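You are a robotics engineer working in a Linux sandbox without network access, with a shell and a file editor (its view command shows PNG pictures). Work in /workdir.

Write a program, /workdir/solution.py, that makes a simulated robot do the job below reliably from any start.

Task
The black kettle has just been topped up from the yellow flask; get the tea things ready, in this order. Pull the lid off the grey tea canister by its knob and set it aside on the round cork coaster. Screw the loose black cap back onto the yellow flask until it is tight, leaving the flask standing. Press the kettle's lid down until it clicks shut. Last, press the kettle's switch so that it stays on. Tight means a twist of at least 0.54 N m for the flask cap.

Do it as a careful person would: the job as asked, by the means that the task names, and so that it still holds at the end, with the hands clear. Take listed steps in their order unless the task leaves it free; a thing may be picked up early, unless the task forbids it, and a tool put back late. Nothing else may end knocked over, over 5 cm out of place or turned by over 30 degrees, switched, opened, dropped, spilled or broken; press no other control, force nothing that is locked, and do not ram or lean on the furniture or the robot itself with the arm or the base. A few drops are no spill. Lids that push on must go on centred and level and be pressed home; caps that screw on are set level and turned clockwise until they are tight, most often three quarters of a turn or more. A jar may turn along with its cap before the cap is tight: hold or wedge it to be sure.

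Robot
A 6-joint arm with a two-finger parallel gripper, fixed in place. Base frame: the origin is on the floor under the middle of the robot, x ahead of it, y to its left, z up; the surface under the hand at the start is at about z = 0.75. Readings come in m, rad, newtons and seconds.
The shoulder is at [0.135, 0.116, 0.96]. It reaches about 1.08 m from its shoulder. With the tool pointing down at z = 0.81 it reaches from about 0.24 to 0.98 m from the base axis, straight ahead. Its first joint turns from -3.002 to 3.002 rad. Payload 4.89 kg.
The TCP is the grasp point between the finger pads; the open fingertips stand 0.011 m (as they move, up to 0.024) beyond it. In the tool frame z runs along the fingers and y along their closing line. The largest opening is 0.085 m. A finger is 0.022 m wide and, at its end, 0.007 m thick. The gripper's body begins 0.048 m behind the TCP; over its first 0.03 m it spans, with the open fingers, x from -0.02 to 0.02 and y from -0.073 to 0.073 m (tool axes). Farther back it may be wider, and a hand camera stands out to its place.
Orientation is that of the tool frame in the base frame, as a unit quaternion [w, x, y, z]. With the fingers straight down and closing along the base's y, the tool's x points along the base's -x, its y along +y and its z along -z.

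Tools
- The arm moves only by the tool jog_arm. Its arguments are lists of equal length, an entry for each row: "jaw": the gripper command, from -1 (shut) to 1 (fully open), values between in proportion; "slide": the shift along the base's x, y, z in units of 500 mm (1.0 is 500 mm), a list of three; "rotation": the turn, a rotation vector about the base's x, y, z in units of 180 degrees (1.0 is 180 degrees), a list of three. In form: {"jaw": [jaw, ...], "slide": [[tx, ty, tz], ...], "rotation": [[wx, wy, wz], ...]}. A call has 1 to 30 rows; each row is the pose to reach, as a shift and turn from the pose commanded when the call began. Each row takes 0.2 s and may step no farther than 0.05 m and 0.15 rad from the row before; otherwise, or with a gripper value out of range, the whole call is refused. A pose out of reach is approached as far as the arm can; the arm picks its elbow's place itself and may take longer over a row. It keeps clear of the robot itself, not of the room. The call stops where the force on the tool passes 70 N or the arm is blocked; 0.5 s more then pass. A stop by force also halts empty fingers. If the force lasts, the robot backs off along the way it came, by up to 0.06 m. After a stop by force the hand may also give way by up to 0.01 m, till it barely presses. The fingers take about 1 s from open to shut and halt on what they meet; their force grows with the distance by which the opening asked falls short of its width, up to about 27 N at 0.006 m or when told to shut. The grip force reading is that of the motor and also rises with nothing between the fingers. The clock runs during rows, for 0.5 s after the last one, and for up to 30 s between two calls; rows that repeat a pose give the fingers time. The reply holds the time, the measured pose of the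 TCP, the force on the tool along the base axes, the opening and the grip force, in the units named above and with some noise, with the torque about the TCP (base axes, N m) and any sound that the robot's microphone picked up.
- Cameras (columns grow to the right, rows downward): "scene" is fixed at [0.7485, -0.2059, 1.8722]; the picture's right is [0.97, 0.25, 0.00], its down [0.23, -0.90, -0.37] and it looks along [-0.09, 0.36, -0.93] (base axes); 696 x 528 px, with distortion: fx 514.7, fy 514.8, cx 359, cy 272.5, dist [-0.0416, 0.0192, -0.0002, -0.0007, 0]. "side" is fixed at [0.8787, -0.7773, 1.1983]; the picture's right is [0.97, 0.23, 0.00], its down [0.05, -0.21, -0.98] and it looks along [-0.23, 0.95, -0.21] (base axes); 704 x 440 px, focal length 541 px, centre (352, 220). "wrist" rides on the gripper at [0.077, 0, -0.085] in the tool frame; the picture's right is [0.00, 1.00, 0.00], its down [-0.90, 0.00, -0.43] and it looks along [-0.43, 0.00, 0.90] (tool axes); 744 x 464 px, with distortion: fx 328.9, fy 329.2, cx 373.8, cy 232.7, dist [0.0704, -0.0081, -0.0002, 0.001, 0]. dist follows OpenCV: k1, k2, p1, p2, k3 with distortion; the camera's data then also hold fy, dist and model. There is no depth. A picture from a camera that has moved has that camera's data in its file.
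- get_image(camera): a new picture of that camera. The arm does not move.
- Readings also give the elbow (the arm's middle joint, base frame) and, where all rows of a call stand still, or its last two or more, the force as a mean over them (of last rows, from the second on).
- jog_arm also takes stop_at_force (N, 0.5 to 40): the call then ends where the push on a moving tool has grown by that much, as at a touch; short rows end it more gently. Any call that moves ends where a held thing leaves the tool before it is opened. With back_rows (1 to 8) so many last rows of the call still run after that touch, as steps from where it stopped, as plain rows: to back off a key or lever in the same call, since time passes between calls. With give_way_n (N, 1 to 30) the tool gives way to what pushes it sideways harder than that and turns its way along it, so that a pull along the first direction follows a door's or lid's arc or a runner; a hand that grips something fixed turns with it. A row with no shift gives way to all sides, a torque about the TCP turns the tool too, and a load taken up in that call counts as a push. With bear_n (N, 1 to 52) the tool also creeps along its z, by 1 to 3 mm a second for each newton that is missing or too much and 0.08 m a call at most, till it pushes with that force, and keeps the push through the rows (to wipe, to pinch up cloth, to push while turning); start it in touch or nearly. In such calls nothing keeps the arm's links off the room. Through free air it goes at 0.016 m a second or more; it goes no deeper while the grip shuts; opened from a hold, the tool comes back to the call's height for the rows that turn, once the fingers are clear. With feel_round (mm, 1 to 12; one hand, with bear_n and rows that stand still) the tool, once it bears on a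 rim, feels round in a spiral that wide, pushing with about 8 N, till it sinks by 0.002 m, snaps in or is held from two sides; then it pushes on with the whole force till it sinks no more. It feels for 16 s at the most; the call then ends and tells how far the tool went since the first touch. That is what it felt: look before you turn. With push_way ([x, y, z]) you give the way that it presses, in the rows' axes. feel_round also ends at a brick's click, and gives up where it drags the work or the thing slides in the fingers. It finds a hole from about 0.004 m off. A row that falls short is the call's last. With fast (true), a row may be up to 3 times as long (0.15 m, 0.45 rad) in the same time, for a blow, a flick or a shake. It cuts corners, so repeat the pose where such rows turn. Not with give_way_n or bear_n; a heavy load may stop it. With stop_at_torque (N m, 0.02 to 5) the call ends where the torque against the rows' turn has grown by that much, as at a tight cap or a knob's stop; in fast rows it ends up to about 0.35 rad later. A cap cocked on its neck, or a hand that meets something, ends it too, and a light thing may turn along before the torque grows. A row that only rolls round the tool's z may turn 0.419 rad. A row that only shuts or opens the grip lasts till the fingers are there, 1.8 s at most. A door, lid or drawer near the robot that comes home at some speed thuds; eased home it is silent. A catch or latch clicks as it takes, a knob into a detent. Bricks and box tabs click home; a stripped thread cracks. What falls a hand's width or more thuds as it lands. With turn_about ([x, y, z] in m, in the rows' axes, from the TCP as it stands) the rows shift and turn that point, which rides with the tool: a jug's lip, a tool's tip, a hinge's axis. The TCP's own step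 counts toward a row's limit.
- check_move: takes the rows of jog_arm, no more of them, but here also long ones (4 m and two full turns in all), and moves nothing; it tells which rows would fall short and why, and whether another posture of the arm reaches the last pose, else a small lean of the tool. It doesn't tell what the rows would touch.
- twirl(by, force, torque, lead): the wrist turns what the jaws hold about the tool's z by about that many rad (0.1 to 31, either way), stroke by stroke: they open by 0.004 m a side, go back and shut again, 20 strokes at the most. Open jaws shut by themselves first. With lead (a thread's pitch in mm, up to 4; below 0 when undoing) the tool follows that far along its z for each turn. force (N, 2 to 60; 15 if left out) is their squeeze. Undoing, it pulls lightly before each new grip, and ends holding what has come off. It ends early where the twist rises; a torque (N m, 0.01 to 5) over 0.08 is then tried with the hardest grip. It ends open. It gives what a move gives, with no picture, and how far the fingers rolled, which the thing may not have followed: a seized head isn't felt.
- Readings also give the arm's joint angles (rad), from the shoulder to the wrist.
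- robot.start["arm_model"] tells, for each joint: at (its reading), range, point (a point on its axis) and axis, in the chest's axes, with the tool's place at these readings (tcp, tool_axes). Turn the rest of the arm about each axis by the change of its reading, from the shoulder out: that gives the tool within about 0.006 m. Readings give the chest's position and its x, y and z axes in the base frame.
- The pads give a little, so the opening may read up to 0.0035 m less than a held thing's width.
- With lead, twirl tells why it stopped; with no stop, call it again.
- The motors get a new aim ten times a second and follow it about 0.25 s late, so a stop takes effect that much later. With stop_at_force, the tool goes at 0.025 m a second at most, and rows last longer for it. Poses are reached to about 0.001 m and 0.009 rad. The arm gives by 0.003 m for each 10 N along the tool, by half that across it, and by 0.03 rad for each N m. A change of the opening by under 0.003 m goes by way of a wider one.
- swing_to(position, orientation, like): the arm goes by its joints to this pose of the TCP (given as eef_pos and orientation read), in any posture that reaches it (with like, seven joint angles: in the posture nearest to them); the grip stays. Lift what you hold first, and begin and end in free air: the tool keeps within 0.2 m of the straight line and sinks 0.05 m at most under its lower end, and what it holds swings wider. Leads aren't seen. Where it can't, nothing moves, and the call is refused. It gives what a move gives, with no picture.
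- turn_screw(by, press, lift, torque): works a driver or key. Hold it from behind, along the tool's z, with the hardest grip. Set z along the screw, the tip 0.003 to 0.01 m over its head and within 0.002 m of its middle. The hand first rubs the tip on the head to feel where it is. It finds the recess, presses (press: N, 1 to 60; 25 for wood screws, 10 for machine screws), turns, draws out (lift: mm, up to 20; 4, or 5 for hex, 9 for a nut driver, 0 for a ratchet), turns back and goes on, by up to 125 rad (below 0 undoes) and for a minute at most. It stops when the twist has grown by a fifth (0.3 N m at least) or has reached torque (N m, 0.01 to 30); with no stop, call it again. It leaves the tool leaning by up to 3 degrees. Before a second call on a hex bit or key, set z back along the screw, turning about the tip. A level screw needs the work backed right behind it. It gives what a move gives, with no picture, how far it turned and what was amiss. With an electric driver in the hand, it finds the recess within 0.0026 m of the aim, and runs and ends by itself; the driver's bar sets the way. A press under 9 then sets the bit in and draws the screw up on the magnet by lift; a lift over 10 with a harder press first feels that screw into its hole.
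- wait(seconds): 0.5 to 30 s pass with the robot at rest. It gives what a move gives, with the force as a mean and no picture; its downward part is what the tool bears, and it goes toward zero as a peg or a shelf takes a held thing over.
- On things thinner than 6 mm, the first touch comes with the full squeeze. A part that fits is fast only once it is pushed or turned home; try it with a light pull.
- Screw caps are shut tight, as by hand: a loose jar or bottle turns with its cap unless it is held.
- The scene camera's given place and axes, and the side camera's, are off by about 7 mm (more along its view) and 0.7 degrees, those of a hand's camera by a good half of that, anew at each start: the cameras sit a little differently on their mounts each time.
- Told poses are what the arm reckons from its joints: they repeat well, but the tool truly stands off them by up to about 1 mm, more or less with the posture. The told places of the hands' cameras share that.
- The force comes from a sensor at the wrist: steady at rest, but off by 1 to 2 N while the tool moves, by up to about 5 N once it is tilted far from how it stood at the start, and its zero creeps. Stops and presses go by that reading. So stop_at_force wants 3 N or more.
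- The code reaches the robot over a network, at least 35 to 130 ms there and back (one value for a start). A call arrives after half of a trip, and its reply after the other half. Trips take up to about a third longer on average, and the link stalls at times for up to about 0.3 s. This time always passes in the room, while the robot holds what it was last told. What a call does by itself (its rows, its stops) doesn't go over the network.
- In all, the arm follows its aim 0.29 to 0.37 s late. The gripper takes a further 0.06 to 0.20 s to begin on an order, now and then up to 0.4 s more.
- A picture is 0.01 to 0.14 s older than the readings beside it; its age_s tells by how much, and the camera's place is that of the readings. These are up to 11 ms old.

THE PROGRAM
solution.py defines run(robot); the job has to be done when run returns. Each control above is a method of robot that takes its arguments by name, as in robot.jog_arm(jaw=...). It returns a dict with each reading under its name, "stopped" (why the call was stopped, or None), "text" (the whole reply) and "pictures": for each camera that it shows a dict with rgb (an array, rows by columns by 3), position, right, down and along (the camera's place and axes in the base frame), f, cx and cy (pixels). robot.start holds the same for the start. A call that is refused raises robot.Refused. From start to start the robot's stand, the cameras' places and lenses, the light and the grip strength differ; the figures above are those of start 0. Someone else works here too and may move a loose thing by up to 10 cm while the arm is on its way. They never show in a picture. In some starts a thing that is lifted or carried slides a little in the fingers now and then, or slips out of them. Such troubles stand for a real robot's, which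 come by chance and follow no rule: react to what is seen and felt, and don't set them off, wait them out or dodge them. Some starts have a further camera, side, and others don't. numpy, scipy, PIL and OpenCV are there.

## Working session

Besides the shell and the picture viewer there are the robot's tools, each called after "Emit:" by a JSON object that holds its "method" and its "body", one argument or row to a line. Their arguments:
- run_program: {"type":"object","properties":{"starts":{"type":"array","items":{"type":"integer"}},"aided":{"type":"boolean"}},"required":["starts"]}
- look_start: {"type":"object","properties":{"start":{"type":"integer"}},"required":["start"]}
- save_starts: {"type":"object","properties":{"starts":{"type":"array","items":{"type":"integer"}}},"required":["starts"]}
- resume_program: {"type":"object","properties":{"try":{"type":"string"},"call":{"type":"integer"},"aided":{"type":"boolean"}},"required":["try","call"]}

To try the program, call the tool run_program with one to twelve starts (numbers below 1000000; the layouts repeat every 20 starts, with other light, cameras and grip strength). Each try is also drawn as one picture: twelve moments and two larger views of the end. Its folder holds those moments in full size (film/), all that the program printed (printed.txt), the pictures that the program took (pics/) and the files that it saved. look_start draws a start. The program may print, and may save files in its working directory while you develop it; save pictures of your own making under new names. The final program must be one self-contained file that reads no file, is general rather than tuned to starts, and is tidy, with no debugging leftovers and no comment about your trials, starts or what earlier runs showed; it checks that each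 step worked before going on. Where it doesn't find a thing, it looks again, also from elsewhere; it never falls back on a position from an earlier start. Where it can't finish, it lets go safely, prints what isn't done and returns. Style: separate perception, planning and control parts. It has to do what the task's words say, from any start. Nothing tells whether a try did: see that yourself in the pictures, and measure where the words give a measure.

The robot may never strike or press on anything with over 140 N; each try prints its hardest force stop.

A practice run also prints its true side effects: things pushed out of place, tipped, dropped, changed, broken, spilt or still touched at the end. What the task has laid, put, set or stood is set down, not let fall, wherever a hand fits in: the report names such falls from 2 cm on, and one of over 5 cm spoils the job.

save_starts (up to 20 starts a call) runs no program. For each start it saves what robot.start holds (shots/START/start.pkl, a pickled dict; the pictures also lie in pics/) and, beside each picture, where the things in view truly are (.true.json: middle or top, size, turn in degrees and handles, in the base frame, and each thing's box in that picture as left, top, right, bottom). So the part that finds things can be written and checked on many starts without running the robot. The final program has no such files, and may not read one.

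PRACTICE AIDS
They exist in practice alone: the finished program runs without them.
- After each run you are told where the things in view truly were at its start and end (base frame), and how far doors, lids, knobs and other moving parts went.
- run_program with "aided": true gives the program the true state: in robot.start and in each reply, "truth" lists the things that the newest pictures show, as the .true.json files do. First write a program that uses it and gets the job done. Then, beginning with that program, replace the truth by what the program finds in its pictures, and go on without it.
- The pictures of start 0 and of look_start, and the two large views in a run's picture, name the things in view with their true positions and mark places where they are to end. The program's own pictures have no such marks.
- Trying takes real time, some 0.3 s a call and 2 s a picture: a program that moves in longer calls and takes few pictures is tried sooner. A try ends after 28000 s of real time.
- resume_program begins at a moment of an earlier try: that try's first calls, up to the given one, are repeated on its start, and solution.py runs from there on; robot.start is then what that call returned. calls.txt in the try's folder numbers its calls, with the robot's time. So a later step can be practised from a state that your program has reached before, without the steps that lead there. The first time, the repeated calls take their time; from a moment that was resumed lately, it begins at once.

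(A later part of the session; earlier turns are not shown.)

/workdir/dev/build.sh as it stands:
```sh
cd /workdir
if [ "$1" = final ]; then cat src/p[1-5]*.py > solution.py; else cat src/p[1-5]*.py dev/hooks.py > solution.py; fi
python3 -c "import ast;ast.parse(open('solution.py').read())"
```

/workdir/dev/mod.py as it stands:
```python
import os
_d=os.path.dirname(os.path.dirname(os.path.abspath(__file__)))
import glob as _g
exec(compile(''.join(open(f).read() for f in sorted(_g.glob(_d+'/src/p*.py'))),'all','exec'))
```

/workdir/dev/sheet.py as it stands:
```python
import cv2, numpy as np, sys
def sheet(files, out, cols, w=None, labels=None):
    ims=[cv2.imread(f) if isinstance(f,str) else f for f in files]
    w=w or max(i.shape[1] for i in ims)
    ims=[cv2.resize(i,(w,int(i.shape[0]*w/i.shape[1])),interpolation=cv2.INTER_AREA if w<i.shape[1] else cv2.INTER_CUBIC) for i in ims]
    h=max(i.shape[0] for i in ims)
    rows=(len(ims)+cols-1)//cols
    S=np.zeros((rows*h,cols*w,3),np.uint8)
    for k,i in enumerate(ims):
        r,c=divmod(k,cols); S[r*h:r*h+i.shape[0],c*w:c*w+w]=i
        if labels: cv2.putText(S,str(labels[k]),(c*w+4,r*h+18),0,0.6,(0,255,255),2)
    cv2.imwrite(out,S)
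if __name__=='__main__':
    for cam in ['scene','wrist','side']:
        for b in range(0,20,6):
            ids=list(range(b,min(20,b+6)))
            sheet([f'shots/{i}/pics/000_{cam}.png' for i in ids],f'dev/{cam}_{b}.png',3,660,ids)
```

```bash
cd /workdir && cat src/p3_planning.py
```

```text
# ======================================================================================
# Planning
# ======================================================================================

KNOB_IN_TOOL = np.array([-0.002, 0.0, 0.016])   # where the pads hold the knob's head
KNOB_GAP = 0.044                                # opening on the way to and from the knob
KETTLE_LID_GAP = 0.044                          # fingertips on both sides of the lid's knob
CAP_TOP_GAP = 0.031                             # both fingertips inside the rim of the cap's top
CAP_BELOW_TCP = 0.0245                          # the held cap's foot, with the fingertips just above it
HOVER = 0.055                                   # height over a grasp from which the last look is taken


def beads(first, last, radius, count):
    """A row of spheres, each as x, y, z, radius."""
    return np.column_stack([np.linspace(first, last, count), np.full(count, radius)])


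def placed(spheres, position, frame):
    """Spheres given in the tool frame, in the base frame."""
    return np.column_stack([position + spheres[:, :3] @ frame.T, spheres[:, 3]])


def hand_spheres(gap):
    """Spheres that enclose the fingers, gripper, camera and flange, in the tool frame."""
    half, tip, share = gap / 2, fingertip_reach(gap), gap / MAX_GAP
    parts = [beads((0, 0, -0.068), (0, 0, -0.100), 0.026, 3),
             beads((0, 0, -0.120), (0, 0, -0.275), 0.039, 10),
             beads((0.040, 0, -0.125), (0.070, 0, -0.110), 0.012, 3),
             beads((0.083, 0, -0.101), (0.083, 0, -0.101), 0.022, 1)]
    for side in (1, -1):
        knuckle = (0, side * (0.051 + 0.008 * share), -0.068 - 0.018 * share)
        parts += [beads((x, side * (half + 0.005), tip - 0.0055),
                        (x, side * (half + 0.007), tip - 0.040), 0.0055, 6) for x in (-0.006, 0.006)]
        parts += [beads((0, side * (half + 0.014), tip - 0.047), knuckle, 0.015, 5),
                  beads(knuckle, (0, side * 0.030, -0.085), 0.016, 3),
                  beads((-0.046, side * 0.008, -0.092), (-0.046, side * 0.008, -0.118), 0.012, 3),
                  beads((0.027, side * 0.008, -0.108), (0.027, side * 0.008, -0.120), 0.012, 2)]
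    return np.vstack(parts)


def disc_spheres(middle, radius, thickness):
    """Spheres that fill a level disc."""
    angles, rim = np.linspace(0, 2 * np.pi, 20, endpoint=False), radius - thickness / 2
    centres = [middle + share * rim * level_direction(angle) for share, angle in product((0.2, 0.6, 1.0), angles)]
    return np.column_stack([centres, np.full(len(centres), thickness / 2 + 0.002)])


def lid_spheres(foot):
    return disc_spheres(foot + 0.012 * UP, LID_RADIUS, 0.024)


def knob_pose(foot, frame):
    """The pose of a hand that holds the lid by its knob."""
    return foot + KNOB_LEVEL * UP - frame @ KNOB_IN_TOOL, frame


@dataclass
class LidMove:
    """The hand frames that take the lid and put it down, and where its foot is to rest."""
    take: np.ndarray
    put: np.ndarray
    rest: np.ndarray


class ArmModel:
    """Kinematics and bulk of the arm."""

    SHOULDER, ELBOW, WRIST_PITCH, WRIST_ROLL = 1, 2, 3, 5
    LIMIT_MARGIN = 0.07
    WRIST_TO_TCP = 0.242

    def __init__(self, start):
        model = start["arm_model"]
        chest, axes = np.array(start["chest position"]), np.array(start["chest axes"])
        self.moving = [i for i, (low, high) in enumerate(model["range"]) if high > low]
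        self.home = np.array(model["at"])[self.moving]
        self.limits = np.array(model["range"])[self.moving].T
        self.points = chest + np.array(model["point"])[self.moving] @ axes
        self.axes = np.array(model["axis"])[self.moving] @ axes
        self.axes /= np.linalg.norm(self.axes, axis=1, keepdims=True)
        self.tcp = chest + np.array(model["tcp"]) @ axes
        self.frame = Rotation.from_matrix((np.array(model["tool_axes"]) @ axes).T).as_matrix()
        self._hands = {}

    def forward(self, joints):
        """The TCP, the tool frame, and a point and a direction for each joint's axis."""
        frame, shift, points, axes = np.eye(3), np.zeros(3), [], []
        turns = rotation(self.axes * (joints - self.home)[:, None])
        for point, axis, turn in zip(self.points, self.axes, turns):
            points.append(frame @ point + shift)
            axes.append(frame @ axis)
            shift = shift + frame @ (point - turn @ point)
            frame = frame @ turn
        return frame @ self.tcp + shift, frame @ self.frame, np.array(points), np.array(axes)

    def solve(self, position, frame, seed=None):
        """Joint angles for a pose, or None. With a seed, those that follow on from it."""
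        joints = np.array([bearing(position), 0.6, 1.2, 1.8, np.pi / 2, 0.0]) if seed is None else seed.copy()
        if seed is None:
            _, now, _, axes = self.forward(joints)
            joints[self.WRIST_ROLL] = rotation_between(now, frame) @ axes[self.WRIST_ROLL]
        stretched = 0
        for _ in range(25):
            tcp, now, points, axes = self.forward(joints)
            error = np.concatenate([position - tcp, 0.3 * rotation_between(now, frame)])
            if np.abs(error).max() < 1e-4:
                break
            jacobian = np.vstack([np.cross(axes, tcp - points).T, 0.3 * axes.T])
            step = jacobian.T @ np.linalg.solve(jacobian @ jacobian.T + 1e-6 * np.eye(6), error)
            joints += step * min(1.0, 0.5 / np.abs(step).max())
            if joints[self.ELBOW] < self.limits[0, self.ELBOW]:
                joints[self.ELBOW] = self.limits[0, self.ELBOW]
                stretched += 1
                if stretched > 2:
                    return None
        else:
            return None
        if seed is None:
            joints[self.WRIST_ROLL] = (joints[self.WRIST_ROLL] + np.pi) % (2 * np.pi) - np.pi
        within = (joints > self.limits[0] + self.LIMIT_MARGIN) & (joints < self.limits[1] - self.LIMIT_MARGIN)
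        return joints if within.all() else None

    def rising(self, joints, z, straight):
        """Postures that take the TCP up to z, the tool frame kept.

        If straight, it goes straight up as far as it can; the rest is a swing at the shoulder.
        """
        postures = [joints]
        tcp, frame, _, _ = self.forward(joints)
        for height in np.arange(tcp[2] + 0.02, z, 0.02) if straight else ():
            higher = self.solve(at_height(tcp, height), frame, postures[-1])
            if higher is None:
                break
            postures.append(higher)
        swung = postures[-1].copy()
        for _ in range(40):
            if self.forward(swung)[0][2] >= z:
                break
            swung[[self.SHOULDER, self.WRIST_PITCH]] -= 0.02
        return postures + [swung]

    def spheres(self, joints, gap, load=None):
        """Spheres that enclose the arm, the hand and a load (spheres in the tool frame)."""
        tcp, frame, points, axes = self.forward(joints)
        key = round(gap, 3)
        if key not in self._hands:
            self._hands[key] = hand_spheres(key)
        hand = self._hands[key] if load is None else np.vstack([self._hands[key], load])

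        def across(index, offset):
            side = axes[self.SHOULDER]
            return points[index] + side * (offset - (points[index] - points[0]) @ side)

        return np.vstack([placed(hand, tcp, frame),
                          beads(points[4] - 0.03 * axes[4], tcp - self.WRIST_TO_TCP * frame[:, 2], 0.042, 6),
                          beads(across(3, -0.02), points[4], 0.042, 6),
                          beads(across(2, 0.007), across(3, 0.007), 0.042, 14),
                          beads(across(2, 0.0), across(2, 0.16), 0.062, 4),
                          beads(across(1, 0.138), across(2, 0.138), 0.055, 10)])


def columns_of(name, place):
    """A thing as upright cylinders on the table, each as x, y, radius, top."""
    shapes = {"flask": [((0, 0), FLASK_RADIUS, 0.195), ((0, 0), CAP_RADIUS, FLASK_HEIGHT + 0.004)],
              "canister": [((0, 0), CANISTER_RADIUS, CANISTER_HEIGHT)],
              "lid": [((0, 0), LID_RADIUS, 0.024), ((0, 0), KNOB_RADIUS, LID_HEIGHT)],
              "cap": [((0, 0), CAP_RADIUS, CAP_HEIGHT)],
              "coaster": [((0, 0), COASTER_RADIUS, COASTER_HEIGHT)],
              "shut kettle": [((0, 0), 0.090, 0.023), ((0, 0), 0.078, 0.12), ((0, 0), 0.070, 0.228),
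                              ((-0.06, 0), 0.02, 0.215), ((-0.012, 0), 0.014, 0.245),
                              ((0.095, 0), 0.018, 0.205), ((0.125, 0), 0.018, 0.205)]}
    shapes["open kettle"] = shapes["shut kettle"] + [((0.062, y), 0.026, 0.34) for y in np.linspace(-0.045, 0.045, 4)]
    shapes["capped flask"] = shapes["flask"]
    return [(*place.point((*offset, 0))[:2], radius, place.foot[2] + top)
            for offset, radius, top in shapes[name]]


class Planner:
    """Chooses hand poses and paths that keep the arm clear of the things found so far."""

    ROOMY = 0.03
    LEAST_ROOM = 0.002

    def __init__(self, model, places):
        self.model = model
        self.places = places

    def obstacles(self, without=()):
        columns = [column for name, place in self.places.items() if name not in without
                   for column in columns_of(name, place)]
        return np.array(columns).reshape(-1, 4)

    def room_of(self, spheres, obstacles):
        """The least distance between spheres and obstacles, up to ROOMY."""
        x, y, z, radius = spheres.T[:, :, None]
        beside = np.hypot(x - obstacles[:, 0], y - obstacles[:, 1]) - obstacles[:, 2]
        above = z - obstacles[:, 3]
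        distance = (np.hypot(np.maximum(beside, 0), np.maximum(above, 0))
                    + np.minimum(np.maximum(beside, above), 0) - radius)
        return distance.min(initial=self.ROOMY)

    def room(self, joints, gap, obstacles, load=None):
        return self.room_of(self.model.spheres(joints, gap, load), obstacles)

    def room_along(self, poses, gap, obstacles, floor=-np.inf):
        """The least room on straight lines through these poses; -inf if out of reach."""
        joints = self.model.solve(*poses[0])
        if joints is None:
            return -np.inf
        least = self.room(joints, gap, obstacles)
        for (first, frame), (last, last_frame) in zip(poses, poses[1:]):
            turn = rotation_between(frame, last_frame)
            count = int(np.linalg.norm(last - first) / 0.025 + np.linalg.norm(turn) / 0.15) + 1
            for share in np.arange(1, count + 1) / count:
                if least < floor:
                    return least
                joints = self.model.solve(first + share * (last - first), rotation(share * turn) @ frame, joints)
                if joints is None:
                    return -np.inf
                least = min(least, self.room(joints, gap, obstacles))
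        return least

    def transit(self, joints, position, frame, gap, load=None):
        """Poses that lead up from a posture, over the things in between and down to a pose."""
        obstacles, goal = self.obstacles(), self.model.solve(position, frame)
        if goal is None:
            raise Setback("a pose is out of reach")
        room_here, room_there = (self.room(end, gap, obstacles, load) for end in (joints, goal))
        if room_there < -0.005:
            raise Setback("something stands where the hand has to go")
        wanted = min(0.025, room_here - 0.002, room_there - 0.002)
        options = []
        for z, straight in product(SAFE_Z + np.array([0.0, 0.06, 0.12, 0.18, 0.26]), (False, True)):
            corners = self.model.rising(joints, z, straight) + self.model.rising(goal, z, straight)[::-1]
            path = np.vstack([np.linspace(first, last, int(np.abs(last - first).max() / 0.03) + 2)
                              for first, last in zip(corners, corners[1:])])
            options.append((min(self.room(posture, gap, obstacles, load) for posture in path), path))
            if options[-1][0] >= wanted:
                break
        least, path = max(options, key=lambda option: option[0])
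        if least < min(wanted, self.LEAST_ROOM):
            raise Setback("there is no clear way for the arm")
        return [self.model.forward(posture)[:2] for posture in path[1:-1]] + [(position, frame)]

    def view(self, target, stances, distance, aside, gap):
        """A clear pose at a safe height that shows the target from at least this distance.

        It is taken in the first of the stances (the hand's lean and roll, in degrees) from which
        no taller thing hides the target, else in that from which it is least hidden.
        aside is the slope by which the target lies to the right in the picture.
        """
        ray = np.array([-0.32, aside, 0.95]) / np.hypot(1, aside)
        obstacles = self.obstacles()
        taller = obstacles[obstacles[:, 3] > target[2] + 0.05]
        options = []
        for extra, stance in product((0.0, 0.06, 0.14), stances):
            frame = hand_frame(bearing(target), *np.radians(stance))
            position = target - frame @ (CAMERA_IN_TOOL + distance * ray)
            position -= frame @ ray * (extra + max(SAFE_Z - position[2], 0) / -(frame @ ray)[2])
            joints = self.model.solve(position, frame)
            if joints is None or self.room(joints, gap, obstacles) < 0.02:
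                continue
            sight_cone = np.linspace([*position + frame @ CAMERA_IN_TOOL, 0.0], [*target, 0.045], 15)
            openness = self.room_of(sight_cone, taller)
            if openness > 0:
                return position, frame
            options.append((openness - 0.05 * extra, position, frame))
        if not options:
            raise Setback("the hand has no room to look")
        return max(options, key=lambda option: option[0])[1:]

    def lid_way(self, lid, move):
        """The hand's poses from its grip on the knob to where the lid is at rest."""
        canister, rest = self.places["canister"].foot, move.rest
        passing = min(level_distance(foot, canister) for foot in np.linspace(lid.foot, rest, 12))
        crossing = passing < LID_RADIUS + CANISTER_RADIUS + 0.003
        carry_z = (TABLE_Z + CANISTER_HEIGHT if crossing else rest[2]) + 0.018
        drawn_in = np.clip(level_distance(rest, canister) - 0.118, 0, 0.012) * level_direction(bearing(rest))
        feet = [lid.foot, at_height(lid.foot, carry_z), at_height(rest - drawn_in, carry_z),
                at_height(rest, min(carry_z, rest[2] + 0.08)), rest]
        return [knob_pose(foot, frame) for foot, frame in zip(feet, [move.take] * 2 + [move.put] * 3)]

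    def lid_rests(self, coaster, obstacles):
        """Ways to put the lid on the coaster, best first, each as the hand's room, a cost, frame and foot.

        The lid's skirt is wider than the coaster: dead centred it would go round the cork
        and stand on the table, so it is set a little to one side, where the cork bears it.
        """
        outward, hand, options = bearing(coaster.foot), hand_spheres(KNOB_GAP), []
        for shift, side in product((0.012, 0.018, 0.026), np.radians([0, 50, -50, 100, -100, 150, -150])):
            rest = coaster.foot - shift * level_direction(outward + side) + COASTER_HEIGHT * UP
            if self.room_of(lid_spheres(rest), obstacles) < self.LEAST_ROOM:
                continue
            for lean, swing in product(np.radians(np.arange(22, 52, 2)), np.radians(np.arange(-54, 55, 3))):
                frame = hand_frame(outward + swing, lean, np.pi)
                room = self.room_of(placed(hand, *knob_pose(rest - 0.003 * UP, frame)), obstacles)
                cost = 0.004 * lean + 0.001 * abs(swing) + 0.0002 * abs(side) + 0.7 * shift
                options.append((min(room, 0.015), cost, frame, rest))
        return sorted(options, key=lambda option: option[1] - option[0])

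    def lid_move(self, lid, coaster):
        """The move with the most room that takes the lid to the coaster."""
        obstacles = self.obstacles(without=("lid", "coaster"))
        best, best_score = None, -np.inf
        for room_at_rest, cost, put, rest in self.lid_rests(coaster, obstacles):
            floor = max(best_score + cost, -0.003)
            if room_at_rest <= floor:
                continue
            descent = [knob_pose(rest - 0.003 * UP, put), *self.lid_way(lid, LidMove(put, put, rest))[-2:-4:-1]]
            room_at_rest = min(room_at_rest, self.room_along(descent, KNOB_GAP, obstacles, floor))
            for turn in np.radians([0, 25, -25, 50, -50, 75, -75]):
                turn_cost = cost + 0.005 * abs(turn)
                floor = max(best_score + turn_cost, -0.003)
                if room_at_rest <= floor:
                    break
                move = LidMove(rotation(turn * UP) @ put, put, rest)
                way = [knob_pose(lid.foot + HOVER * UP, move.take), *self.lid_way(lid, move)[:3]]
                room = min(room_at_rest, self.room_along(way, KNOB_GAP, obstacles, floor))
                if room > floor:
                    best, best_score = move, room - turn_cost
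        if best is None:
            raise Setback("the hand has no room to take the lid to the coaster")
        return best

    def cap_frame(self, cap):
        """The upright hand frame with the most room round the cap, the wrist rather wound back."""
        obstacles, hand = self.obstacles(without=("cap", "coaster")), hand_spheres(MAX_GAP)
        position = cap.foot + CAP_BELOW_TCP * UP
        options = []
        for roll in np.radians(np.arange(-160, 171, 10)):
            frame = hand_frame(bearing(position), 0, roll)
            room = self.room_along([(position, frame), (at_height(position, SAFE_Z), frame)], MAX_GAP, obstacles)
            hand_room = self.room_of(placed(hand, position, frame), obstacles)
            options.append((room + hand_room - 0.001 * roll, room, frame))
        _, room, frame = max(options, key=lambda option: option[0])
        if room < self.LEAST_ROOM:
            raise Setback("the hand has no room to take the cap")
        return frame

    def wound_back(self, position):
        """The upright hand frame at this place that leaves the wrist the longest clockwise turn."""
        frame = hand_frame(bearing(position))
        joints = self.model.solve(position, frame)
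        if joints is None:
            raise Setback("the flask is out of reach")
        roll = self.model.limits[0, ArmModel.WRIST_ROLL] + 0.3 - joints[ArmModel.WRIST_ROLL]
        return frame @ rotation([0, 0, roll])

    @staticmethod
    def kettle_view(kettle):
        """A pose higher than the kettle's open lid, from which the switch shows against the table."""
        return kettle.point([0.02, -0.12, 0.44]), hand_frame(kettle.yaw)

    @staticmethod
    def kettle_lid_sweep(kettle):
        """The hand frame and the TCP's arc that takes two fingertips down over the kettle's lid."""
        arc = []
        for angle in np.radians(np.linspace(98, 8, 16)):
            along = np.array([-np.cos(angle), 0, np.sin(angle)])
            outside = np.array([np.sin(angle), 0, np.cos(angle)])
            corner = KETTLE_HINGE + 0.086 * along + 0.014 * outside
            arc.append(kettle.point(corner + [0.011, 0, fingertip_reach(KETTLE_LID_GAP)]))
        return hand_frame(kettle.yaw), arc

    def switch_press(self, kettle):
        """The hand frame with the most room at the switch, and the TCP's way to just over it."""
        obstacles, paddle = self.obstacles(), kettle.point(KETTLE_SWITCH)
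        inward, tall = bearing(kettle.foot - paddle), obstacles[obstacles[:, 3] > paddle[2] + 0.1]
        options = []
        for lean, swing in product(np.radians([10, 15, 20, 25]), np.radians([0, 15, -15, 30, -30, 45])):
            frame = hand_frame(inward + swing, lean)
            touch = paddle - fingertip_reach(0) * frame[:, 2] + 0.011 * np.sin(lean) * UP
            touch -= 0.008 * level_direction(inward + swing)
            way = [touch + 0.012 * UP - 0.2 * frame[:, 2], touch + 0.012 * UP]
            room = self.room_along([(position, frame) for position in (*way, touch - 0.012 * UP)], 0.0, tall)
            options.append((room - 0.004 * abs(swing) - 0.004 * lean, room, frame, way))
        _, room, frame, way = max(options, key=lambda option: option[0])
        if room < self.LEAST_ROOM:
            raise Setback("the hand has no room at the kettle's switch")
        return frame, way
```

```bash
cd /workdir && cat dev/ends.py; for d in runs/044_*; do echo $d; grep -E "fit [0-9.]+ (lid|coaster)" $d/log.txt | awk '{print $2,$3,$4,$5,$6,$7}' | uniq | tail -8 | tr '\n' ';'; echo; done
```

```text
import sys,glob,json,cv2,numpy as np
sys.path.insert(0,'dev')
from sheet import sheet
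from mod import *
from scene_test2 import REF
ims=[];names=[]
for run in sorted(glob.glob(f'runs/{sys.argv[1]}_start*')):
    # the hand camera's picture of the lid after it was set down
    best=None
    for j in sorted(glob.glob(run+'/pics/*_wrist.json')):
        d=json.load(open(j)); 
        if d['position'][0]>0.8: best=j,d
    j,d=best; im=cv2.imread(j.replace('.json','.png')); ims.append((255*(im[120:400,220:540]/255.)**.7).astype(np.uint8)); names.append(run.split('_')[-1])
sheet(ims,'dev/a.png',4,360,names)
runs/044_start1003
1.00 lid [ 0.8994 -0.0795 0.8725];1.00 lid [ 0.8996 -0.0796 0.871;1.00 coaster [ 1.0498 -0.0998 0.75;1.00 lid [ 0.9003 -0.0795 0.873;1.00 lid [ 0.8999 -0.0797 0.871;1.00 coaster [ 1.0491 -0.0999 0.75;1.00 lid [ 1.0398 -0.108 0.7537];1.00 lid [ 1.0398 -0.1081 0.753;
runs/044_start1008
1.00 lid [ 0.9496 -0.0813 0.8692];1.00 lid [ 0.9492 -0.0813 0.871;0.99 coaster [ 1.1001 -0.1019 0.75;1.00 lid [ 0.9495 -0.0811 0.8696];1.00 lid [ 0.9493 -0.0811 0.871;1.00 coaster [ 1.099 -0.1019 0.75;1.00 lid [ 1.1089 -0.1108 0.7497];0.99 lid [ 1.1085 -0.1105 0.753;
runs/044_start1012
1.00 lid [ 0.8492 -0.0801 0.8729];1.00 lid [ 0.8493 -0.0803 0.871;1.00 coaster [ 0.999 -0.1005 0.75;1.00 lid [ 0.8498 -0.0802 0.8748];1.00 lid [ 0.849 -0.0804 0.871;1.00 coaster [ 0.9992 -0.1009 0.75;1.00 lid [ 0.9911 -0.1099 0.7546];1.00 lid [ 0.9912 -0.11 0.753;
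runs/044_start1013
1.00 lid [ 0.8498 -0.1294 0.8695];1.00 lid [ 0.8497 -0.1292 0.871;0.99 coaster [ 1.0001 -0.15 0.75;1.00 lid [ 0.8503 -0.1297 0.8715];1.00 lid [ 0.8502 -0.1297 0.871;0.96 coaster [ 0.9984 -0.1498 0.75;0.99 lid [ 0.9876 -0.1482 0.7474];0.97 lid [ 0.9871 -0.1475 0.753;
runs/044_start1014
1.00 lid [ 0.8981 -0.08 0.8722];1.00 lid [ 0.8983 -0.0802 0.871;0.99 coaster [ 1.0484 -0.0998 0.75;1.00 lid [ 0.8993 -0.0803 0.8729];1.00 lid [ 0.899 -0.0805 0.871;1.00 coaster [ 1.0481 -0.0997 0.75;1.00 lid [ 1.0389 -0.1076 0.7527];1.00 lid [ 1.0388 -0.1076 0.753;
runs/044_start1015
1.00 lid [ 0.8497 -0.1293 0.8699];1.00 lid [ 0.8495 -0.1292 0.871;1.00 coaster [ 0.9991 -0.1488 0.75;1.00 lid [ 0.8495 -0.129 0.8732];1.00 lid [ 0.8492 -0.1288 0.871;1.00 coaster [ 0.9994 -0.1486 0.75;1.00 lid [ 0.9934 -0.1384 0.748;0.99 lid [ 0.9927 -0.1379 0.753;
runs/044_start1016
1.00 lid [ 0.9 -0.0795 0.8728];1.00 lid [ 0.9002 -0.0797 0.871;0.99 coaster [ 1.0499 -0.0992 0.75;1.00 lid [ 0.9006 -0.0794 0.8727];1.00 lid [ 0.9003 -0.0796 0.871;1.00 coaster [ 1.0489 -0.0994 0.75;1.00 lid [ 1.0401 -0.1083 0.7536];1.00 lid [ 1.0401 -0.1084 0.753;
runs/044_start1017
1.00 lid [ 0.8994 -0.0808 0.8726];1.00 lid [ 0.8996 -0.0809 0.871;1.00 coaster [ 1.0498 -0.101 0.75;1.00 lid [ 0.9 -0.0807 0.8742];1.00 lid [ 0.8994 -0.081 0.871;1.00 coaster [ 1.0495 -0.101 0.75;1.00 lid [ 1.0408 -0.1094 0.7564];1.00 lid [ 1.0412 -0.1098 0.753;
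runs/044_start1018
1.00 lid [ 0.8994 -0.0798 0.8722];1.00 lid [ 0.8996 -0.08 0.871;1.00 coaster [ 1.0497 -0.0995 0.75;1.00 lid [ 0.9 -0.0799 0.8739];1.00 lid [ 0.8994 -0.0802 0.871;1.00 coaster [ 1.0498 -0.0997 0.75;1.00 lid [ 1.0414 -0.1084 0.7532];1.00 lid [ 1.0414 -0.1083 0.753;
runs/044_start1019
1.00 lid [ 0.8992 -0.0802 0.8732];1.00 lid [ 0.8995 -0.0805 0.871;1.00 coaster [ 1.0497 -0.1001 0.75;1.00 lid [ 0.8999 -0.0805 0.8736];1.00 lid [ 0.8994 -0.0808 0.871;1.00 coaster [ 1.0492 -0.1 0.75;1.00 lid [ 1.0413 -0.1084 0.7545];1.00 lid [ 1.0415 -0.1085 0.753;
runs/044_start1020
1.00 lid [ 0.9488 -0.08 0.873;1.00 lid [ 0.949 -0.08 0.871];1.00 coaster [ 1.0986 -0.1007 0.75;1.00 lid [ 0.9484 -0.0804 0.8732];1.00 lid [ 0.9486 -0.0804 0.871;1.00 coaster [ 1.0974 -0.1011 0.75;1.00 lid [ 1.1093 -0.1075 0.7551];1.00 lid [ 1.1096 -0.1078 0.753;
runs/044_start1021
1.00 lid [ 0.8491 -0.0805 0.8721];1.00 lid [ 0.8492 -0.0806 0.871;1.00 coaster [ 0.9992 -0.1002 0.75;1.00 lid [ 0.8497 -0.0804 0.873;1.00 lid [ 0.8493 -0.0806 0.871;1.00 coaster [ 0.9986 -0.1007 0.75;1.00 lid [ 0.9898 -0.1103 0.7535];1.00 lid [ 0.9898 -0.1103 0.753;
```

```bash
cd /workdir && sh dev/build.sh final && awk 'length>120' solution.py | wc -l; python3 -m pyflakes solution.py 2>&1 | head; diff dev/solution_v1.py solution.py; cp solution.py dev/solution_v2.py; md5sum solution.py
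```

```text
0
python3.13: No module named pyflakes
896,898c896,901
<         goal, frame = self.position + by, self.frame
<         if not self.shift(by, min(self.ROWS_PER_CALL, int(np.linalg.norm(by) / 0.015) + 2)):
<             self.reach([(goal, frame)], step=0.02)
---
>         goal = self.position + by
>         for _ in range(4):
>             if self.shift(by, min(self.ROWS_PER_CALL, int(np.linalg.norm(by) / 0.015) + 2)):
>                 return
>             by = goal - self.position
>         raise Setback("the arm cannot draw back")
1276c1279
<             arm.bear_down(TIGHTENING_PUSH, rows)
---
>             self.bear_on_cap(top, rows)
1279c1282
<             arm.bear_down(TIGHTENING_PUSH, 2, turn=0.07)
---
>             self.bear_on_cap(top, 2, turn=0.07)
1281c1284
<         screwed_down = abs(arm.position[2] - top[2]) < 0.004
---
>         screwed_down = arm.position[2] - top[2] < 0.004
1287a1291,1298
> 
>     def bear_on_cap(self, top, rows, turn=0.0):
>         """Press on the cap's top, and lift off at once if the fingers begin to fold under the load."""
>         arm = self.arm
>         arm.bear_down(TIGHTENING_PUSH, rows, turn)
>         if top[2] - arm.position[2] > 0.0035 or arm.gap > CAP_TOP_GAP + 0.011:
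>             arm.back_off(0.05 * UP)
>             raise Setback("the fingers gave way on the cap's top")
47fc804c78eca9f3263bb9f3627abcdd  solution.py
```

Emit:
{"method": "run_program", "body": {
  "starts": [2000,2001,2002,2003,2004,2005,2006,2007,2008,2009,2010,2011]
}}

```text
start 2000: the program ran to its end; ended at 207 s after 90 calls; force stops 0; side effects: none; picture: runs/052_start2000/film.png
truly, at the start (base frame, m): canister middle [0.95, -0.08, 0.817], turned -90.0 degrees; yellow flask middle [0.65, -0.08, 0.856], turned -90.0 degrees; kettle lid middle [0.635, 0.331, 1.022], turned to 82.0 degrees (shut 0.0, open 82.0); kettle switch middle [0.637, 0.233, 0.788], turned to 0.0 degrees (shut 0.0, open 14.0)
truly, at the end (base frame, m): canister middle [0.95, -0.08, 0.817], turned -90.0 degrees; yellow flask middle [0.649, -0.081, 0.856], turned -90.0 degrees; kettle lid middle [0.585, 0.331, 0.965], turned to -0.0 degrees (shut 0.0, open 82.0); kettle switch middle [0.637, 0.234, 0.779], turned to 14.0 degrees (shut 0.0, open 14.0); flask cap middle [0.649, -0.081, 0.954], turned 11.0 degrees; kettle middle [0.613, 0.33, 0.864], turned 0.0 degrees; mug middle [0.53, 0.09, 0.797], turned -70.0 degrees; kettle base plug middle [0.78, 0.488, 0.9], turned 0.0 degrees; teaspoon middle [0.65, 0.17, 0.757], turned 2.0 degrees; kettle base middle [0.582, 0.33, 0.761], turned 0.0 degrees
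truly, parts that move: kettle lid turns from 0 (shut) to 82 (open) degrees: 82 at the start, -0 to 82 on the way, -0 at the end; kettle switch turns from 0 (shut) to 14 (open) degrees: 0 at the start, 0 to 14 on the way, 14 at the end; left desk drawer slides from 0 (shut) to 290 (open) mm: 0 at the start, 0 to 0 on the way, 0 at the end; surface cleaner bottle trigger turns from 0 (shut) to 20 (open) degrees: -0 at the start, -0 to -0 on the way, -0 at the end
The cap is tight: it took a twist of 0.68 N m.
The tea things are ready.

start 2001: the program ran to its end; ended at 220 s after 95 calls; force stops 0; side effects: none; picture: runs/052_start2001/film.png
truly, at the start (base frame, m): canister middle [0.85, -0.08, 0.817], turned -90.0 degrees; yellow flask middle [0.55, -0.08, 0.856], turned -90.0 degrees; kettle lid middle [0.535, 0.33, 1.022], turned to 82.0 degrees (shut 0.0, open 82.0); kettle switch middle [0.538, 0.233, 0.788], turned to 0.0 degrees (shut 0.0, open 14.0)
truly, at the end (base frame, m): canister middle [0.85, -0.08, 0.817], turned -90.0 degrees; yellow flask middle [0.55, -0.08, 0.856], turned -92.0 degrees; kettle lid middle [0.486, 0.33, 0.965], turned to -0.0 degrees (shut 0.0, open 82.0); kettle switch middle [0.537, 0.234, 0.779], turned to 14.0 degrees (shut 0.0, open 14.0); flask cap middle [0.55, -0.08, 0.954], turned 6.0 degrees; kettle middle [0.514, 0.33, 0.864], turned 0.0 degrees; mug middle [0.43, 0.09, 0.797], turned -70.0 degrees; kettle base plug middle [0.68, 0.488, 0.9], turned 0.0 degrees; teaspoon middle [0.55, 0.17, 0.757], turned 2.0 degrees; kettle base middle [0.482, 0.33, 0.761], turned 0.0 degrees
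truly, parts that move: kettle lid turns from 0 (shut) to 82 (open) degrees: 82 at the start, -0 to 82 on the way, -0 at the end; kettle switch turns from 0 (shut) to 14 (open) degrees: 0 at the start, 0 to 14 on the way, 14 at the end; left desk drawer slides from 0 (shut) to 290 (open) mm: 0 at the start, 0 to 0 on the way, 0 at the end
The cap is tight: it took a twist of 0.76 N m.
The tea things are ready.

start 2002: the program ran to its end; ended at 223 s after 96 calls; force stops 0; side effects: none; picture: runs/052_start2002/film.png
truly, at the start (base frame, m): canister middle [0.85, -0.13, 0.817], turned -90.0 degrees; yellow flask middle [0.55, -0.13, 0.856], turned -90.0 degrees; kettle lid middle [0.535, 0.28, 1.022], turned to 82.0 degrees (shut 0.0, open 82.0); kettle switch middle [0.538, 0.183, 0.788], turned to 0.0 degrees (shut 0.0, open 14.0)
truly, at the end (base frame, m): canister middle [0.85, -0.13, 0.817], turned -90.0 degrees; yellow flask middle [0.549, -0.131, 0.856], turned -91.0 degrees; kettle lid middle [0.486, 0.28, 0.965], turned to -0.0 degrees (shut 0.0, open 82.0); kettle switch middle [0.537, 0.184, 0.779], turned to 14.0 degrees (shut 0.0, open 14.0); kettle middle [0.514, 0.28, 0.864], turned 0.0 degrees; flask cap middle [0.549, -0.131, 0.954], turned 6.0 degrees; mug middle [0.43, 0.04, 0.797], turned -70.0 degrees; kettle base plug middle [0.68, 0.438, 0.9], turned 0.0 degrees; teaspoon middle [0.55, 0.12, 0.757], turned 2.0 degrees; kettle base middle [0.482, 0.28, 0.761], turned 0.0 degrees
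truly, parts that move: kettle lid turns from 0 (shut) to 82 (open) degrees: 82 at the start, -0 to 82 on the way, -0 at the end; kettle switch turns from 0 (shut) to 14 (open) degrees: 0 at the start, 0 to 14 on the way, 14 at the end; left desk drawer slides from 0 (shut) to 290 (open) mm: 0 at the start, 0 to 0 on the way, 0 at the end; middle desk drawer slides from 0 (shut) to 290 (open) mm: 0 at the start, 0 to 0 on the way, 0 at the end; surface cleaner bottle trigger turns from 0 (shut) to 20 (open) degrees: -0 at the start, -0 to -0 on the way, -0 at the end
The cap is tight: it took a twist of 0.71 N m.
The tea things are ready.

start 2003: the program ran to its end; ended at 211 s after 94 calls; force stops 0; side effects: none; picture: runs/052_start2003/film.png
truly, at the start (base frame, m): canister middle [0.9, -0.08, 0.817], turned -90.0 degrees; yellow flask middle [0.6, -0.08, 0.856], turned -90.0 degrees; kettle lid middle [0.585, 0.33, 1.022], turned to 82.0 degrees (shut 0.0, open 82.0); kettle switch middle [0.588, 0.233, 0.788], turned to 0.0 degrees (shut 0.0, open 14.0); kettle middle [0.564, 0.33, 0.864], turned 0.0 degrees
truly, at the end (base frame, m): canister middle [0.9, -0.08, 0.817], turned -90.0 degrees; yellow flask middle [0.599, -0.082, 0.856], turned -88.0 degrees; kettle lid middle [0.536, 0.33, 0.965], turned to -0.0 degrees (shut 0.0, open 82.0); kettle switch middle [0.587, 0.234, 0.779], turned to 14.0 degrees (shut 0.0, open 14.0); flask cap middle [0.599, -0.082, 0.954], turned 14.0 degrees; kettle middle [0.564, 0.33, 0.864], turned 0.0 degrees; mug middle [0.48, 0.09, 0.797], turned -70.0 degrees; kettle base plug middle [0.73, 0.488, 0.9], turned 0.0 degrees; teaspoon middle [0.6, 0.17, 0.757], turned 2.0 degrees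; kettle base middle [0.532, 0.33, 0.761], turned 0.0 degrees
truly, parts that move: kettle lid turns from 0 (shut) to 82 (open) degrees: 82 at the start, -0 to 82 on the way, -0 at the end; kettle switch turns from 0 (shut) to 14 (open) degrees: 0 at the start, 0 to 14 on the way, 14 at the end; surface cleaner bottle trigger turns from 0 (shut) to 20 (open) degrees: -0 at the start, -0 to -0 on the way, -0 at the end
The cap is tight: it took a twist of 0.65 N m.
The tea things are ready.

start 2004: the program ran to its end; ended at 220 s after 98 calls; force stops 0; side effects: none; picture: runs/052_start2004/film.png
truly, at the start (base frame, m): canister middle [0.95, -0.08, 0.817], turned -90.0 degrees; yellow flask middle [0.65, -0.08, 0.856], turned -90.0 degrees; kettle lid middle [0.635, 0.331, 1.022], turned to 82.0 degrees (shut 0.0, open 82.0); kettle switch middle [0.637, 0.233, 0.788], turned to 0.0 degrees (shut 0.0, open 14.0)
truly, at the end (base frame, m): canister middle [0.95, -0.08, 0.817], turned -90.0 degrees; yellow flask middle [0.651, -0.081, 0.856], turned -93.0 degrees; kettle lid middle [0.586, 0.331, 0.965], turned to -0.0 degrees (shut 0.0, open 82.0); kettle switch middle [0.637, 0.234, 0.779], turned to 14.0 degrees (shut 0.0, open 14.0); flask cap middle [0.651, -0.081, 0.954], turned 9.0 degrees; kettle middle [0.614, 0.33, 0.864], turned 0.0 degrees; mug middle [0.53, 0.09, 0.797], turned -70.0 degrees; kettle base plug middle [0.78, 0.488, 0.9], turned 0.0 degrees; teaspoon middle [0.65, 0.17, 0.757], turned 2.0 degrees; kettle base middle [0.582, 0.33, 0.761], turned 0.0 degrees
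truly, parts that move: kettle lid turns from 0 (shut) to 82 (open) degrees: 82 at the start, -0 to 82 on the way, -0 at the end; kettle switch turns from 0 (shut) to 14 (open) degrees: 0 at the start, 0 to 14 on the way, 14 at the end
The cap is tight: it took a twist of 0.67 N m.
The tea things are ready.

start 2005: the program ran to its end; ended at 207 s after 92 calls; force stops 0; side effects: none; picture: runs/052_start2005/film.png
truly, at the start (base frame, m): canister middle [0.85, -0.08, 0.817], turned -90.0 degrees; yellow flask middle [0.55, -0.08, 0.856], turned -90.0 degrees; kettle lid middle [0.535, 0.33, 1.022], turned to 82.0 degrees (shut 0.0, open 82.0); kettle switch middle [0.538, 0.233, 0.788], turned to 0.0 degrees (shut 0.0, open 14.0); kettle middle [0.514, 0.33, 0.864], turned 0.0 degrees
truly, at the end (base frame, m): canister middle [0.85, -0.08, 0.817], turned -90.0 degrees; yellow flask middle [0.548, -0.081, 0.856], turned -89.0 degrees; kettle lid middle [0.486, 0.33, 0.965], turned to -0.0 degrees (shut 0.0, open 82.0); kettle switch middle [0.537, 0.234, 0.779], turned to 14.0 degrees (shut 0.0, open 14.0); flask cap middle [0.548, -0.081, 0.954], turned 11.0 degrees; kettle middle [0.514, 0.33, 0.864], turned 0.0 degrees; mug middle [0.43, 0.09, 0.797], turned -70.0 degrees; kettle base plug middle [0.68, 0.488, 0.9], turned 0.0 degrees; teaspoon middle [0.55, 0.17, 0.757], turned 2.0 degrees; kettle base middle [0.482, 0.33, 0.761], turned 0.0 degrees
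truly, parts that move: kettle lid turns from 0 (shut) to 82 (open) degrees: 82 at the start, -0 to 82 on the way, -0 at the end; kettle switch turns from 0 (shut) to 14 (open) degrees: 0 at the start, 0 to 14 on the way, 14 at the end; left desk drawer slides from 0 (shut) to 290 (open) mm: 0 at the start, 0 to 0 on the way, 0 at the end; surface cleaner bottle trigger turns from 0 (shut) to 20 (open) degrees: -0 at the start, -0 to -0 on the way, -0 at the end
The cap is tight: it took a twist of 0.66 N m.
The tea things are ready.

start 2006: the program ran to its end; ended at 223 s after 94 calls; force stops 0; side effects: none; picture: runs/052_start2006/film.png
truly, at the start (base frame, m): canister middle [0.85, -0.13, 0.817], turned -90.0 degrees; yellow flask middle [0.55, -0.13, 0.856], turned -90.0 degrees; kettle lid middle [0.535, 0.28, 1.022], turned to 82.0 degrees (shut 0.0, open 82.0); kettle switch middle [0.538, 0.183, 0.788], turned to 0.0 degrees (shut 0.0, open 14.0)
truly, at the end (base frame, m): canister middle [0.85, -0.13, 0.817], turned -90.0 degrees; yellow flask middle [0.548, -0.13, 0.856], turned -91.0 degrees; kettle lid middle [0.486, 0.28, 0.965], turned to -0.0 degrees (shut 0.0, open 82.0); kettle switch middle [0.537, 0.184, 0.779], turned to 14.0 degrees (shut 0.0, open 14.0); flask cap middle [0.548, -0.13, 0.954], turned 8.0 degrees; kettle middle [0.514, 0.28, 0.864], turned 0.0 degrees; mug middle [0.43, 0.04, 0.797], turned -70.0 degrees; kettle base plug middle [0.68, 0.438, 0.9], turned 0.0 degrees; teaspoon middle [0.55, 0.12, 0.757], turned 2.0 degrees; kettle base middle [0.482, 0.28, 0.761], turned 0.0 degrees
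truly, parts that move: kettle lid turns from 0 (shut) to 82 (open) degrees: 82 at the start, -0 to 82 on the way, -0 at the end; kettle switch turns from 0 (shut) to 14 (open) degrees: 0 at the start, 0 to 14 on the way, 14 at the end; left desk drawer slides from 0 (shut) to 290 (open) mm: 0 at the start, 0 to 0 on the way, 0 at the end; surface cleaner bottle trigger turns from 0 (shut) to 20 (open) degrees: -0 at the start, -0 to -0 on the way, -0 at the end
The cap is tight: it took a twist of 0.64 N m.
The tea things are ready.

start 2007: the program ran to its end; ended at 208 s after 95 calls; force stops 0; side effects: none; picture: runs/052_start2007/film.png
truly, at the start (base frame, m): canister middle [0.9, -0.08, 0.817], turned -90.0 degrees; yellow flask middle [0.6, -0.08, 0.856], turned -90.0 degrees; kettle lid middle [0.585, 0.33, 1.022], turned to 82.0 degrees (shut 0.0, open 82.0); kettle switch middle [0.588, 0.233, 0.788], turned to 0.0 degrees (shut 0.0, open 14.0)
truly, at the end (base frame, m): canister middle [0.9, -0.08, 0.817], turned -90.0 degrees; yellow flask middle [0.599, -0.08, 0.856], turned -89.0 degrees; kettle lid middle [0.536, 0.33, 0.965], turned to -0.0 degrees (shut 0.0, open 82.0); kettle switch middle [0.587, 0.234, 0.779], turned to 14.0 degrees (shut 0.0, open 14.0); flask cap middle [0.599, -0.08, 0.954], turned 11.0 degrees; kettle middle [0.564, 0.33, 0.864], turned 0.0 degrees; mug middle [0.48, 0.09, 0.797], turned -70.0 degrees; kettle base plug middle [0.73, 0.488, 0.9], turned 0.0 degrees; teaspoon middle [0.6, 0.17, 0.757], turned 2.0 degrees; kettle base middle [0.532, 0.33, 0.761], turned 0.0 degrees
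truly, parts that move: kettle lid turns from 0 (shut) to 82 (open) degrees: 82 at the start, -0 to 82 on the way, -0 at the end; kettle switch turns from 0 (shut) to 14 (open) degrees: 0 at the start, 0 to 14 on the way, 14 at the end; left desk drawer slides from 0 (shut) to 290 (open) mm: 0 at the start, 0 to 0 on the way, 0 at the end
The cap is tight: it took a twist of 0.70 N m.
The tea things are ready.

start 2008: the program ran to its end; ended at 217 s after 91 calls; force stops 0; side effects: none; picture: runs/052_start2008/film.png
truly, at the start (base frame, m): canister middle [0.95, -0.08, 0.817], turned -90.0 degrees; yellow flask middle [0.65, -0.08, 0.856], turned -90.0 degrees; kettle lid middle [0.635, 0.33, 1.022], turned to 82.0 degrees (shut 0.0, open 82.0); kettle switch middle [0.638, 0.233, 0.788], turned to 0.0 degrees (shut 0.0, open 14.0)
truly, at the end (base frame, m): canister middle [0.95, -0.08, 0.817], turned -90.0 degrees; yellow flask middle [0.651, -0.081, 0.856], turned -90.0 degrees; kettle lid middle [0.586, 0.33, 0.965], turned to -0.0 degrees (shut 0.0, open 82.0); kettle switch middle [0.637, 0.234, 0.779], turned to 14.0 degrees (shut 0.0, open 14.0); flask cap middle [0.651, -0.081, 0.954], turned 11.0 degrees; kettle middle [0.614, 0.33, 0.864], turned 0.0 degrees; mug middle [0.53, 0.09, 0.797], turned -70.0 degrees; kettle base plug middle [0.78, 0.488, 0.9], turned 0.0 degrees; teaspoon middle [0.65, 0.17, 0.757], turned 2.0 degrees; kettle base middle [0.582, 0.33, 0.761], turned 0.0 degrees
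truly, parts that move: kettle lid turns from 0 (shut) to 82 (open) degrees: 82 at the start, -0 to 82 on the way, -0 at the end; kettle switch turns from 0 (shut) to 14 (open) degrees: 0 at the start, 0 to 14 on the way, 14 at the end; left desk drawer slides from 0 (shut) to 290 (open) mm: 0 at the start, 0 to 0 on the way, 0 at the end
The cap is tight: it took a twist of 0.74 N m.
The tea things are ready.

start 2009: the program ran to its end; ended at 216 s after 91 calls; force stops 0; side effects: none; picture: runs/052_start2009/film.png
truly, at the start (base frame, m): canister middle [0.85, -0.08, 0.817], turned -90.0 degrees; yellow flask middle [0.55, -0.08, 0.856], turned -90.0 degrees; kettle lid middle [0.535, 0.331, 1.022], turned to 82.0 degrees (shut 0.0, open 82.0); kettle switch middle [0.537, 0.233, 0.788], turned to 0.0 degrees (shut 0.0, open 14.0)
truly, at the end (base frame, m): canister middle [0.85, -0.08, 0.817], turned -90.0 degrees; yellow flask middle [0.55, -0.082, 0.856], turned -93.0 degrees; kettle lid middle [0.486, 0.331, 0.965], turned to -0.0 degrees (shut 0.0, open 82.0); kettle switch middle [0.537, 0.234, 0.779], turned to 14.0 degrees (shut 0.0, open 14.0); flask cap middle [0.55, -0.082, 0.954], turned 2.0 degrees; kettle middle [0.514, 0.33, 0.864], turned 0.0 degrees; mug middle [0.43, 0.09, 0.797], turned -70.0 degrees; kettle base plug middle [0.68, 0.488, 0.9], turned 0.0 degrees; teaspoon middle [0.55, 0.17, 0.757], turned 2.0 degrees; kettle base middle [0.482, 0.33, 0.761], turned 0.0 degrees
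truly, parts that move: kettle lid turns from 0 (shut) to 82 (open) degrees: 82 at the start, -0 to 82 on the way, -0 at the end; kettle switch turns from 0 (shut) to 14 (open) degrees: 0 at the start, 0 to 14 on the way, 14 at the end; middle desk drawer slides from 0 (shut) to 290 (open) mm: 0 at the start, 0 to 0 on the way, 0 at the end; surface cleaner bottle trigger turns from 0 (shut) to 20 (open) degrees: -0 at the start, -0 to -0 on the way, -0 at the end
The cap is tight: it took a twist of 0.71 N m.
The tea things are ready.

start 2010: the program ran to its end; ended at 232 s after 94 calls; force stops 0; side effects: none; picture: runs/052_start2010/film.png
truly, at the start (base frame, m): canister middle [0.85, -0.13, 0.817], turned -90.0 degrees; yellow flask middle [0.55, -0.13, 0.856], turned -90.0 degrees; kettle lid middle [0.535, 0.28, 1.022], turned to 82.0 degrees (shut 0.0, open 82.0); kettle switch middle [0.538, 0.183, 0.788], turned to 0.0 degrees (shut 0.0, open 14.0)
truly, at the end (base frame, m): canister middle [0.85, -0.13, 0.817], turned -90.0 degrees; yellow flask middle [0.549, -0.131, 0.856], turned -92.0 degrees; kettle lid middle [0.486, 0.28, 0.965], turned to -0.0 degrees (shut 0.0, open 82.0); kettle switch middle [0.537, 0.184, 0.779], turned to 14.0 degrees (shut 0.0, open 14.0); flask cap middle [0.549, -0.131, 0.954], turned 4.0 degrees; kettle middle [0.514, 0.28, 0.864], turned 0.0 degrees; mug middle [0.43, 0.04, 0.797], turned -70.0 degrees; kettle base plug middle [0.68, 0.438, 0.9], turned 0.0 degrees; teaspoon middle [0.55, 0.12, 0.757], turned 2.0 degrees; kettle base middle [0.482, 0.28, 0.761], turned 0.0 degrees
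truly, parts that move: kettle lid turns from 0 (shut) to 82 (open) degrees: 82 at the start, -0 to 82 on the way, -0 at the end; kettle switch turns from 0 (shut) to 14 (open) degrees: 0 at the start, 0 to 14 on the way, 14 at the end
The cap is tight: it took a twist of 0.71 N m.
The tea things are ready.

start 2011: the program ran to its end; ended at 204 s after 90 calls; force stops 0; side effects: none; picture: runs/052_start2011/film.png
truly, at the start (base frame, m): canister middle [0.9, -0.08, 0.817], turned -90.0 degrees; yellow flask middle [0.6, -0.08, 0.856], turned -90.0 degrees; kettle lid middle [0.585, 0.33, 1.022], turned to 82.0 degrees (shut 0.0, open 82.0); kettle switch middle [0.588, 0.233, 0.788], turned to 0.0 degrees (shut 0.0, open 14.0)
truly, at the end (base frame, m): canister middle [0.9, -0.08, 0.817], turned -90.0 degrees; yellow flask middle [0.6, -0.079, 0.856], turned -90.0 degrees; kettle lid middle [0.536, 0.33, 0.965], turned to -0.0 degrees (shut 0.0, open 82.0); kettle switch middle [0.587, 0.234, 0.779], turned to 14.0 degrees (shut 0.0, open 14.0); flask cap middle [0.6, -0.079, 0.954], turned 13.0 degrees; kettle middle [0.564, 0.33, 0.864], turned 0.0 degrees; mug middle [0.48, 0.09, 0.797], turned -70.0 degrees; kettle base plug middle [0.73, 0.488, 0.9], turned 0.0 degrees; teaspoon middle [0.6, 0.17, 0.757], turned 2.0 degrees; kettle base middle [0.532, 0.33, 0.761], turned 0.0 degrees
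truly, parts that move: kettle lid turns from 0 (shut) to 82 (open) degrees: 82 at the start, -0 to 82 on the way, -0 at the end; kettle switch turns from 0 (shut) to 14 (open) degrees: 0 at the start, 0 to 14 on the way, 14 at the end; middle desk drawer slides from 0 (shut) to 290 (open) mm: 0 at the start, 0 to 0 on the way, 0 at the end
The cap is tight: it took a twist of 0.64 N m.
The tea things are ready.
```

```bash
cd /workdir && md5sum solution.py dev/solution_v2.py && ls runs/052_start2000 runs/052_start2000/film runs/052_start2000/pics && cat dev/sheet.py && grep -n -E "open\(|pickle|truth|start[0-9]|debug" solution.py; for d in runs/052_*; do echo "$d: $(tr '\n' ' ' < $d/printed.txt)"; done
```

```text
47fc804c78eca9f3263bb9f3627abcdd  solution.py
47fc804c78eca9f3263bb9f3627abcdd  dev/solution_v2.py
runs/052_start2000:
calls.txt
film
film.png
pics
printed.txt
solution.py

runs/052_start2000/film:
00_0s.png
01_11s.png
02_30s.png
03_45s.png
04_65s.png
05_81s.png
06_105s.png
07_118s.png
08_141s.png
09_157s.png
10_194s.png
11_207s.png

runs/052_start2000/pics:
000_scene.json
000_scene.png
000_side.json
000_side.png
000_wrist.json
000_wrist.png
001_scene.json
001_scene.png
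004_wrist.json
004_wrist.png
007_wrist.json
007_wrist.png
009_wrist.json
009_wrist.png
012_wrist.json
012_wrist.png
014_wrist.json
014_wrist.png
017_wrist.json
017_wrist.png
019_wrist.json
019_wrist.png
024_wrist.json
024_wrist.png
038_wrist.json
038_wrist.png
041_wrist.json
041_wrist.png
049_wrist.json
049_wrist.png
056_wrist.json
056_wrist.png
059_wrist.json
059_wrist.png
079_wrist.json
079_wrist.png
096_wrist.json
096_wrist.png
106_wrist.json
106_wrist.png
115_wrist.json
115_wrist.png
import cv2, numpy as np, sys
def sheet(files, out, cols, w=None, labels=None):
    ims=[cv2.imread(f) if isinstance(f,str) else f for f in files]
    w=w or max(i.shape[1] for i in ims)
    ims=[cv2.resize(i,(w,int(i.shape[0]*w/i.shape[1])),interpolation=cv2.INTER_AREA if w<i.shape[1] else cv2.INTER_CUBIC) for i in ims]
    h=max(i.shape[0] for i in ims)
    rows=(len(ims)+cols-1)//cols
    S=np.zeros((rows*h,cols*w,3),np.uint8)
    for k,i in enumerate(ims):
        r,c=divmod(k,cols); S[r*h:r*h+i.shape[0],c*w:c*w+w]=i
        if labels: cv2.putText(S,str(labels[k]),(c*w+4,r*h+18),0,0.6,(0,255,255),2)
    cv2.imwrite(out,S)
if __name__=='__main__':
    for cam in ['scene','wrist','side']:
        for b in range(0,20,6):
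            ids=list(range(b,min(20,b+6)))
            sheet([f'shots/{i}/pics/000_{cam}.png' for i in ids],f'dev/{cam}_{b}.png',3,660,ids)
runs/052_start2000: The cap is tight: it took a twist of 0.68 N m. The tea things are ready. 
runs/052_start2001: The cap is tight: it took a twist of 0.76 N m. The tea things are ready. 
runs/052_start2002: The cap is tight: it took a twist of 0.71 N m. The tea things are ready. 
runs/052_start2003: The cap is tight: it took a twist of 0.65 N m. The tea things are ready. 
runs/052_start2004: The cap is tight: it took a twist of 0.67 N m. The tea things are ready. 
runs/052_start2005: The cap is tight: it took a twist of 0.66 N m. The tea things are ready. 
runs/052_start2006: The cap is tight: it took a twist of 0.64 N m. The tea things are ready. 
runs/052_start2007: The cap is tight: it took a twist of 0.70 N m. The tea things are ready. 
runs/052_start2008: The cap is tight: it took a twist of 0.74 N m. The tea things are ready. 
runs/052_start2009: The cap is tight: it took a twist of 0.71 N m. The tea things are ready. 
runs/052_start2010: The cap is tight: it took a twist of 0.71 N m. The tea things are ready. 
runs/052_start2011: The cap is tight: it took a twist of 0.64 N m. The tea things are ready. 
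```

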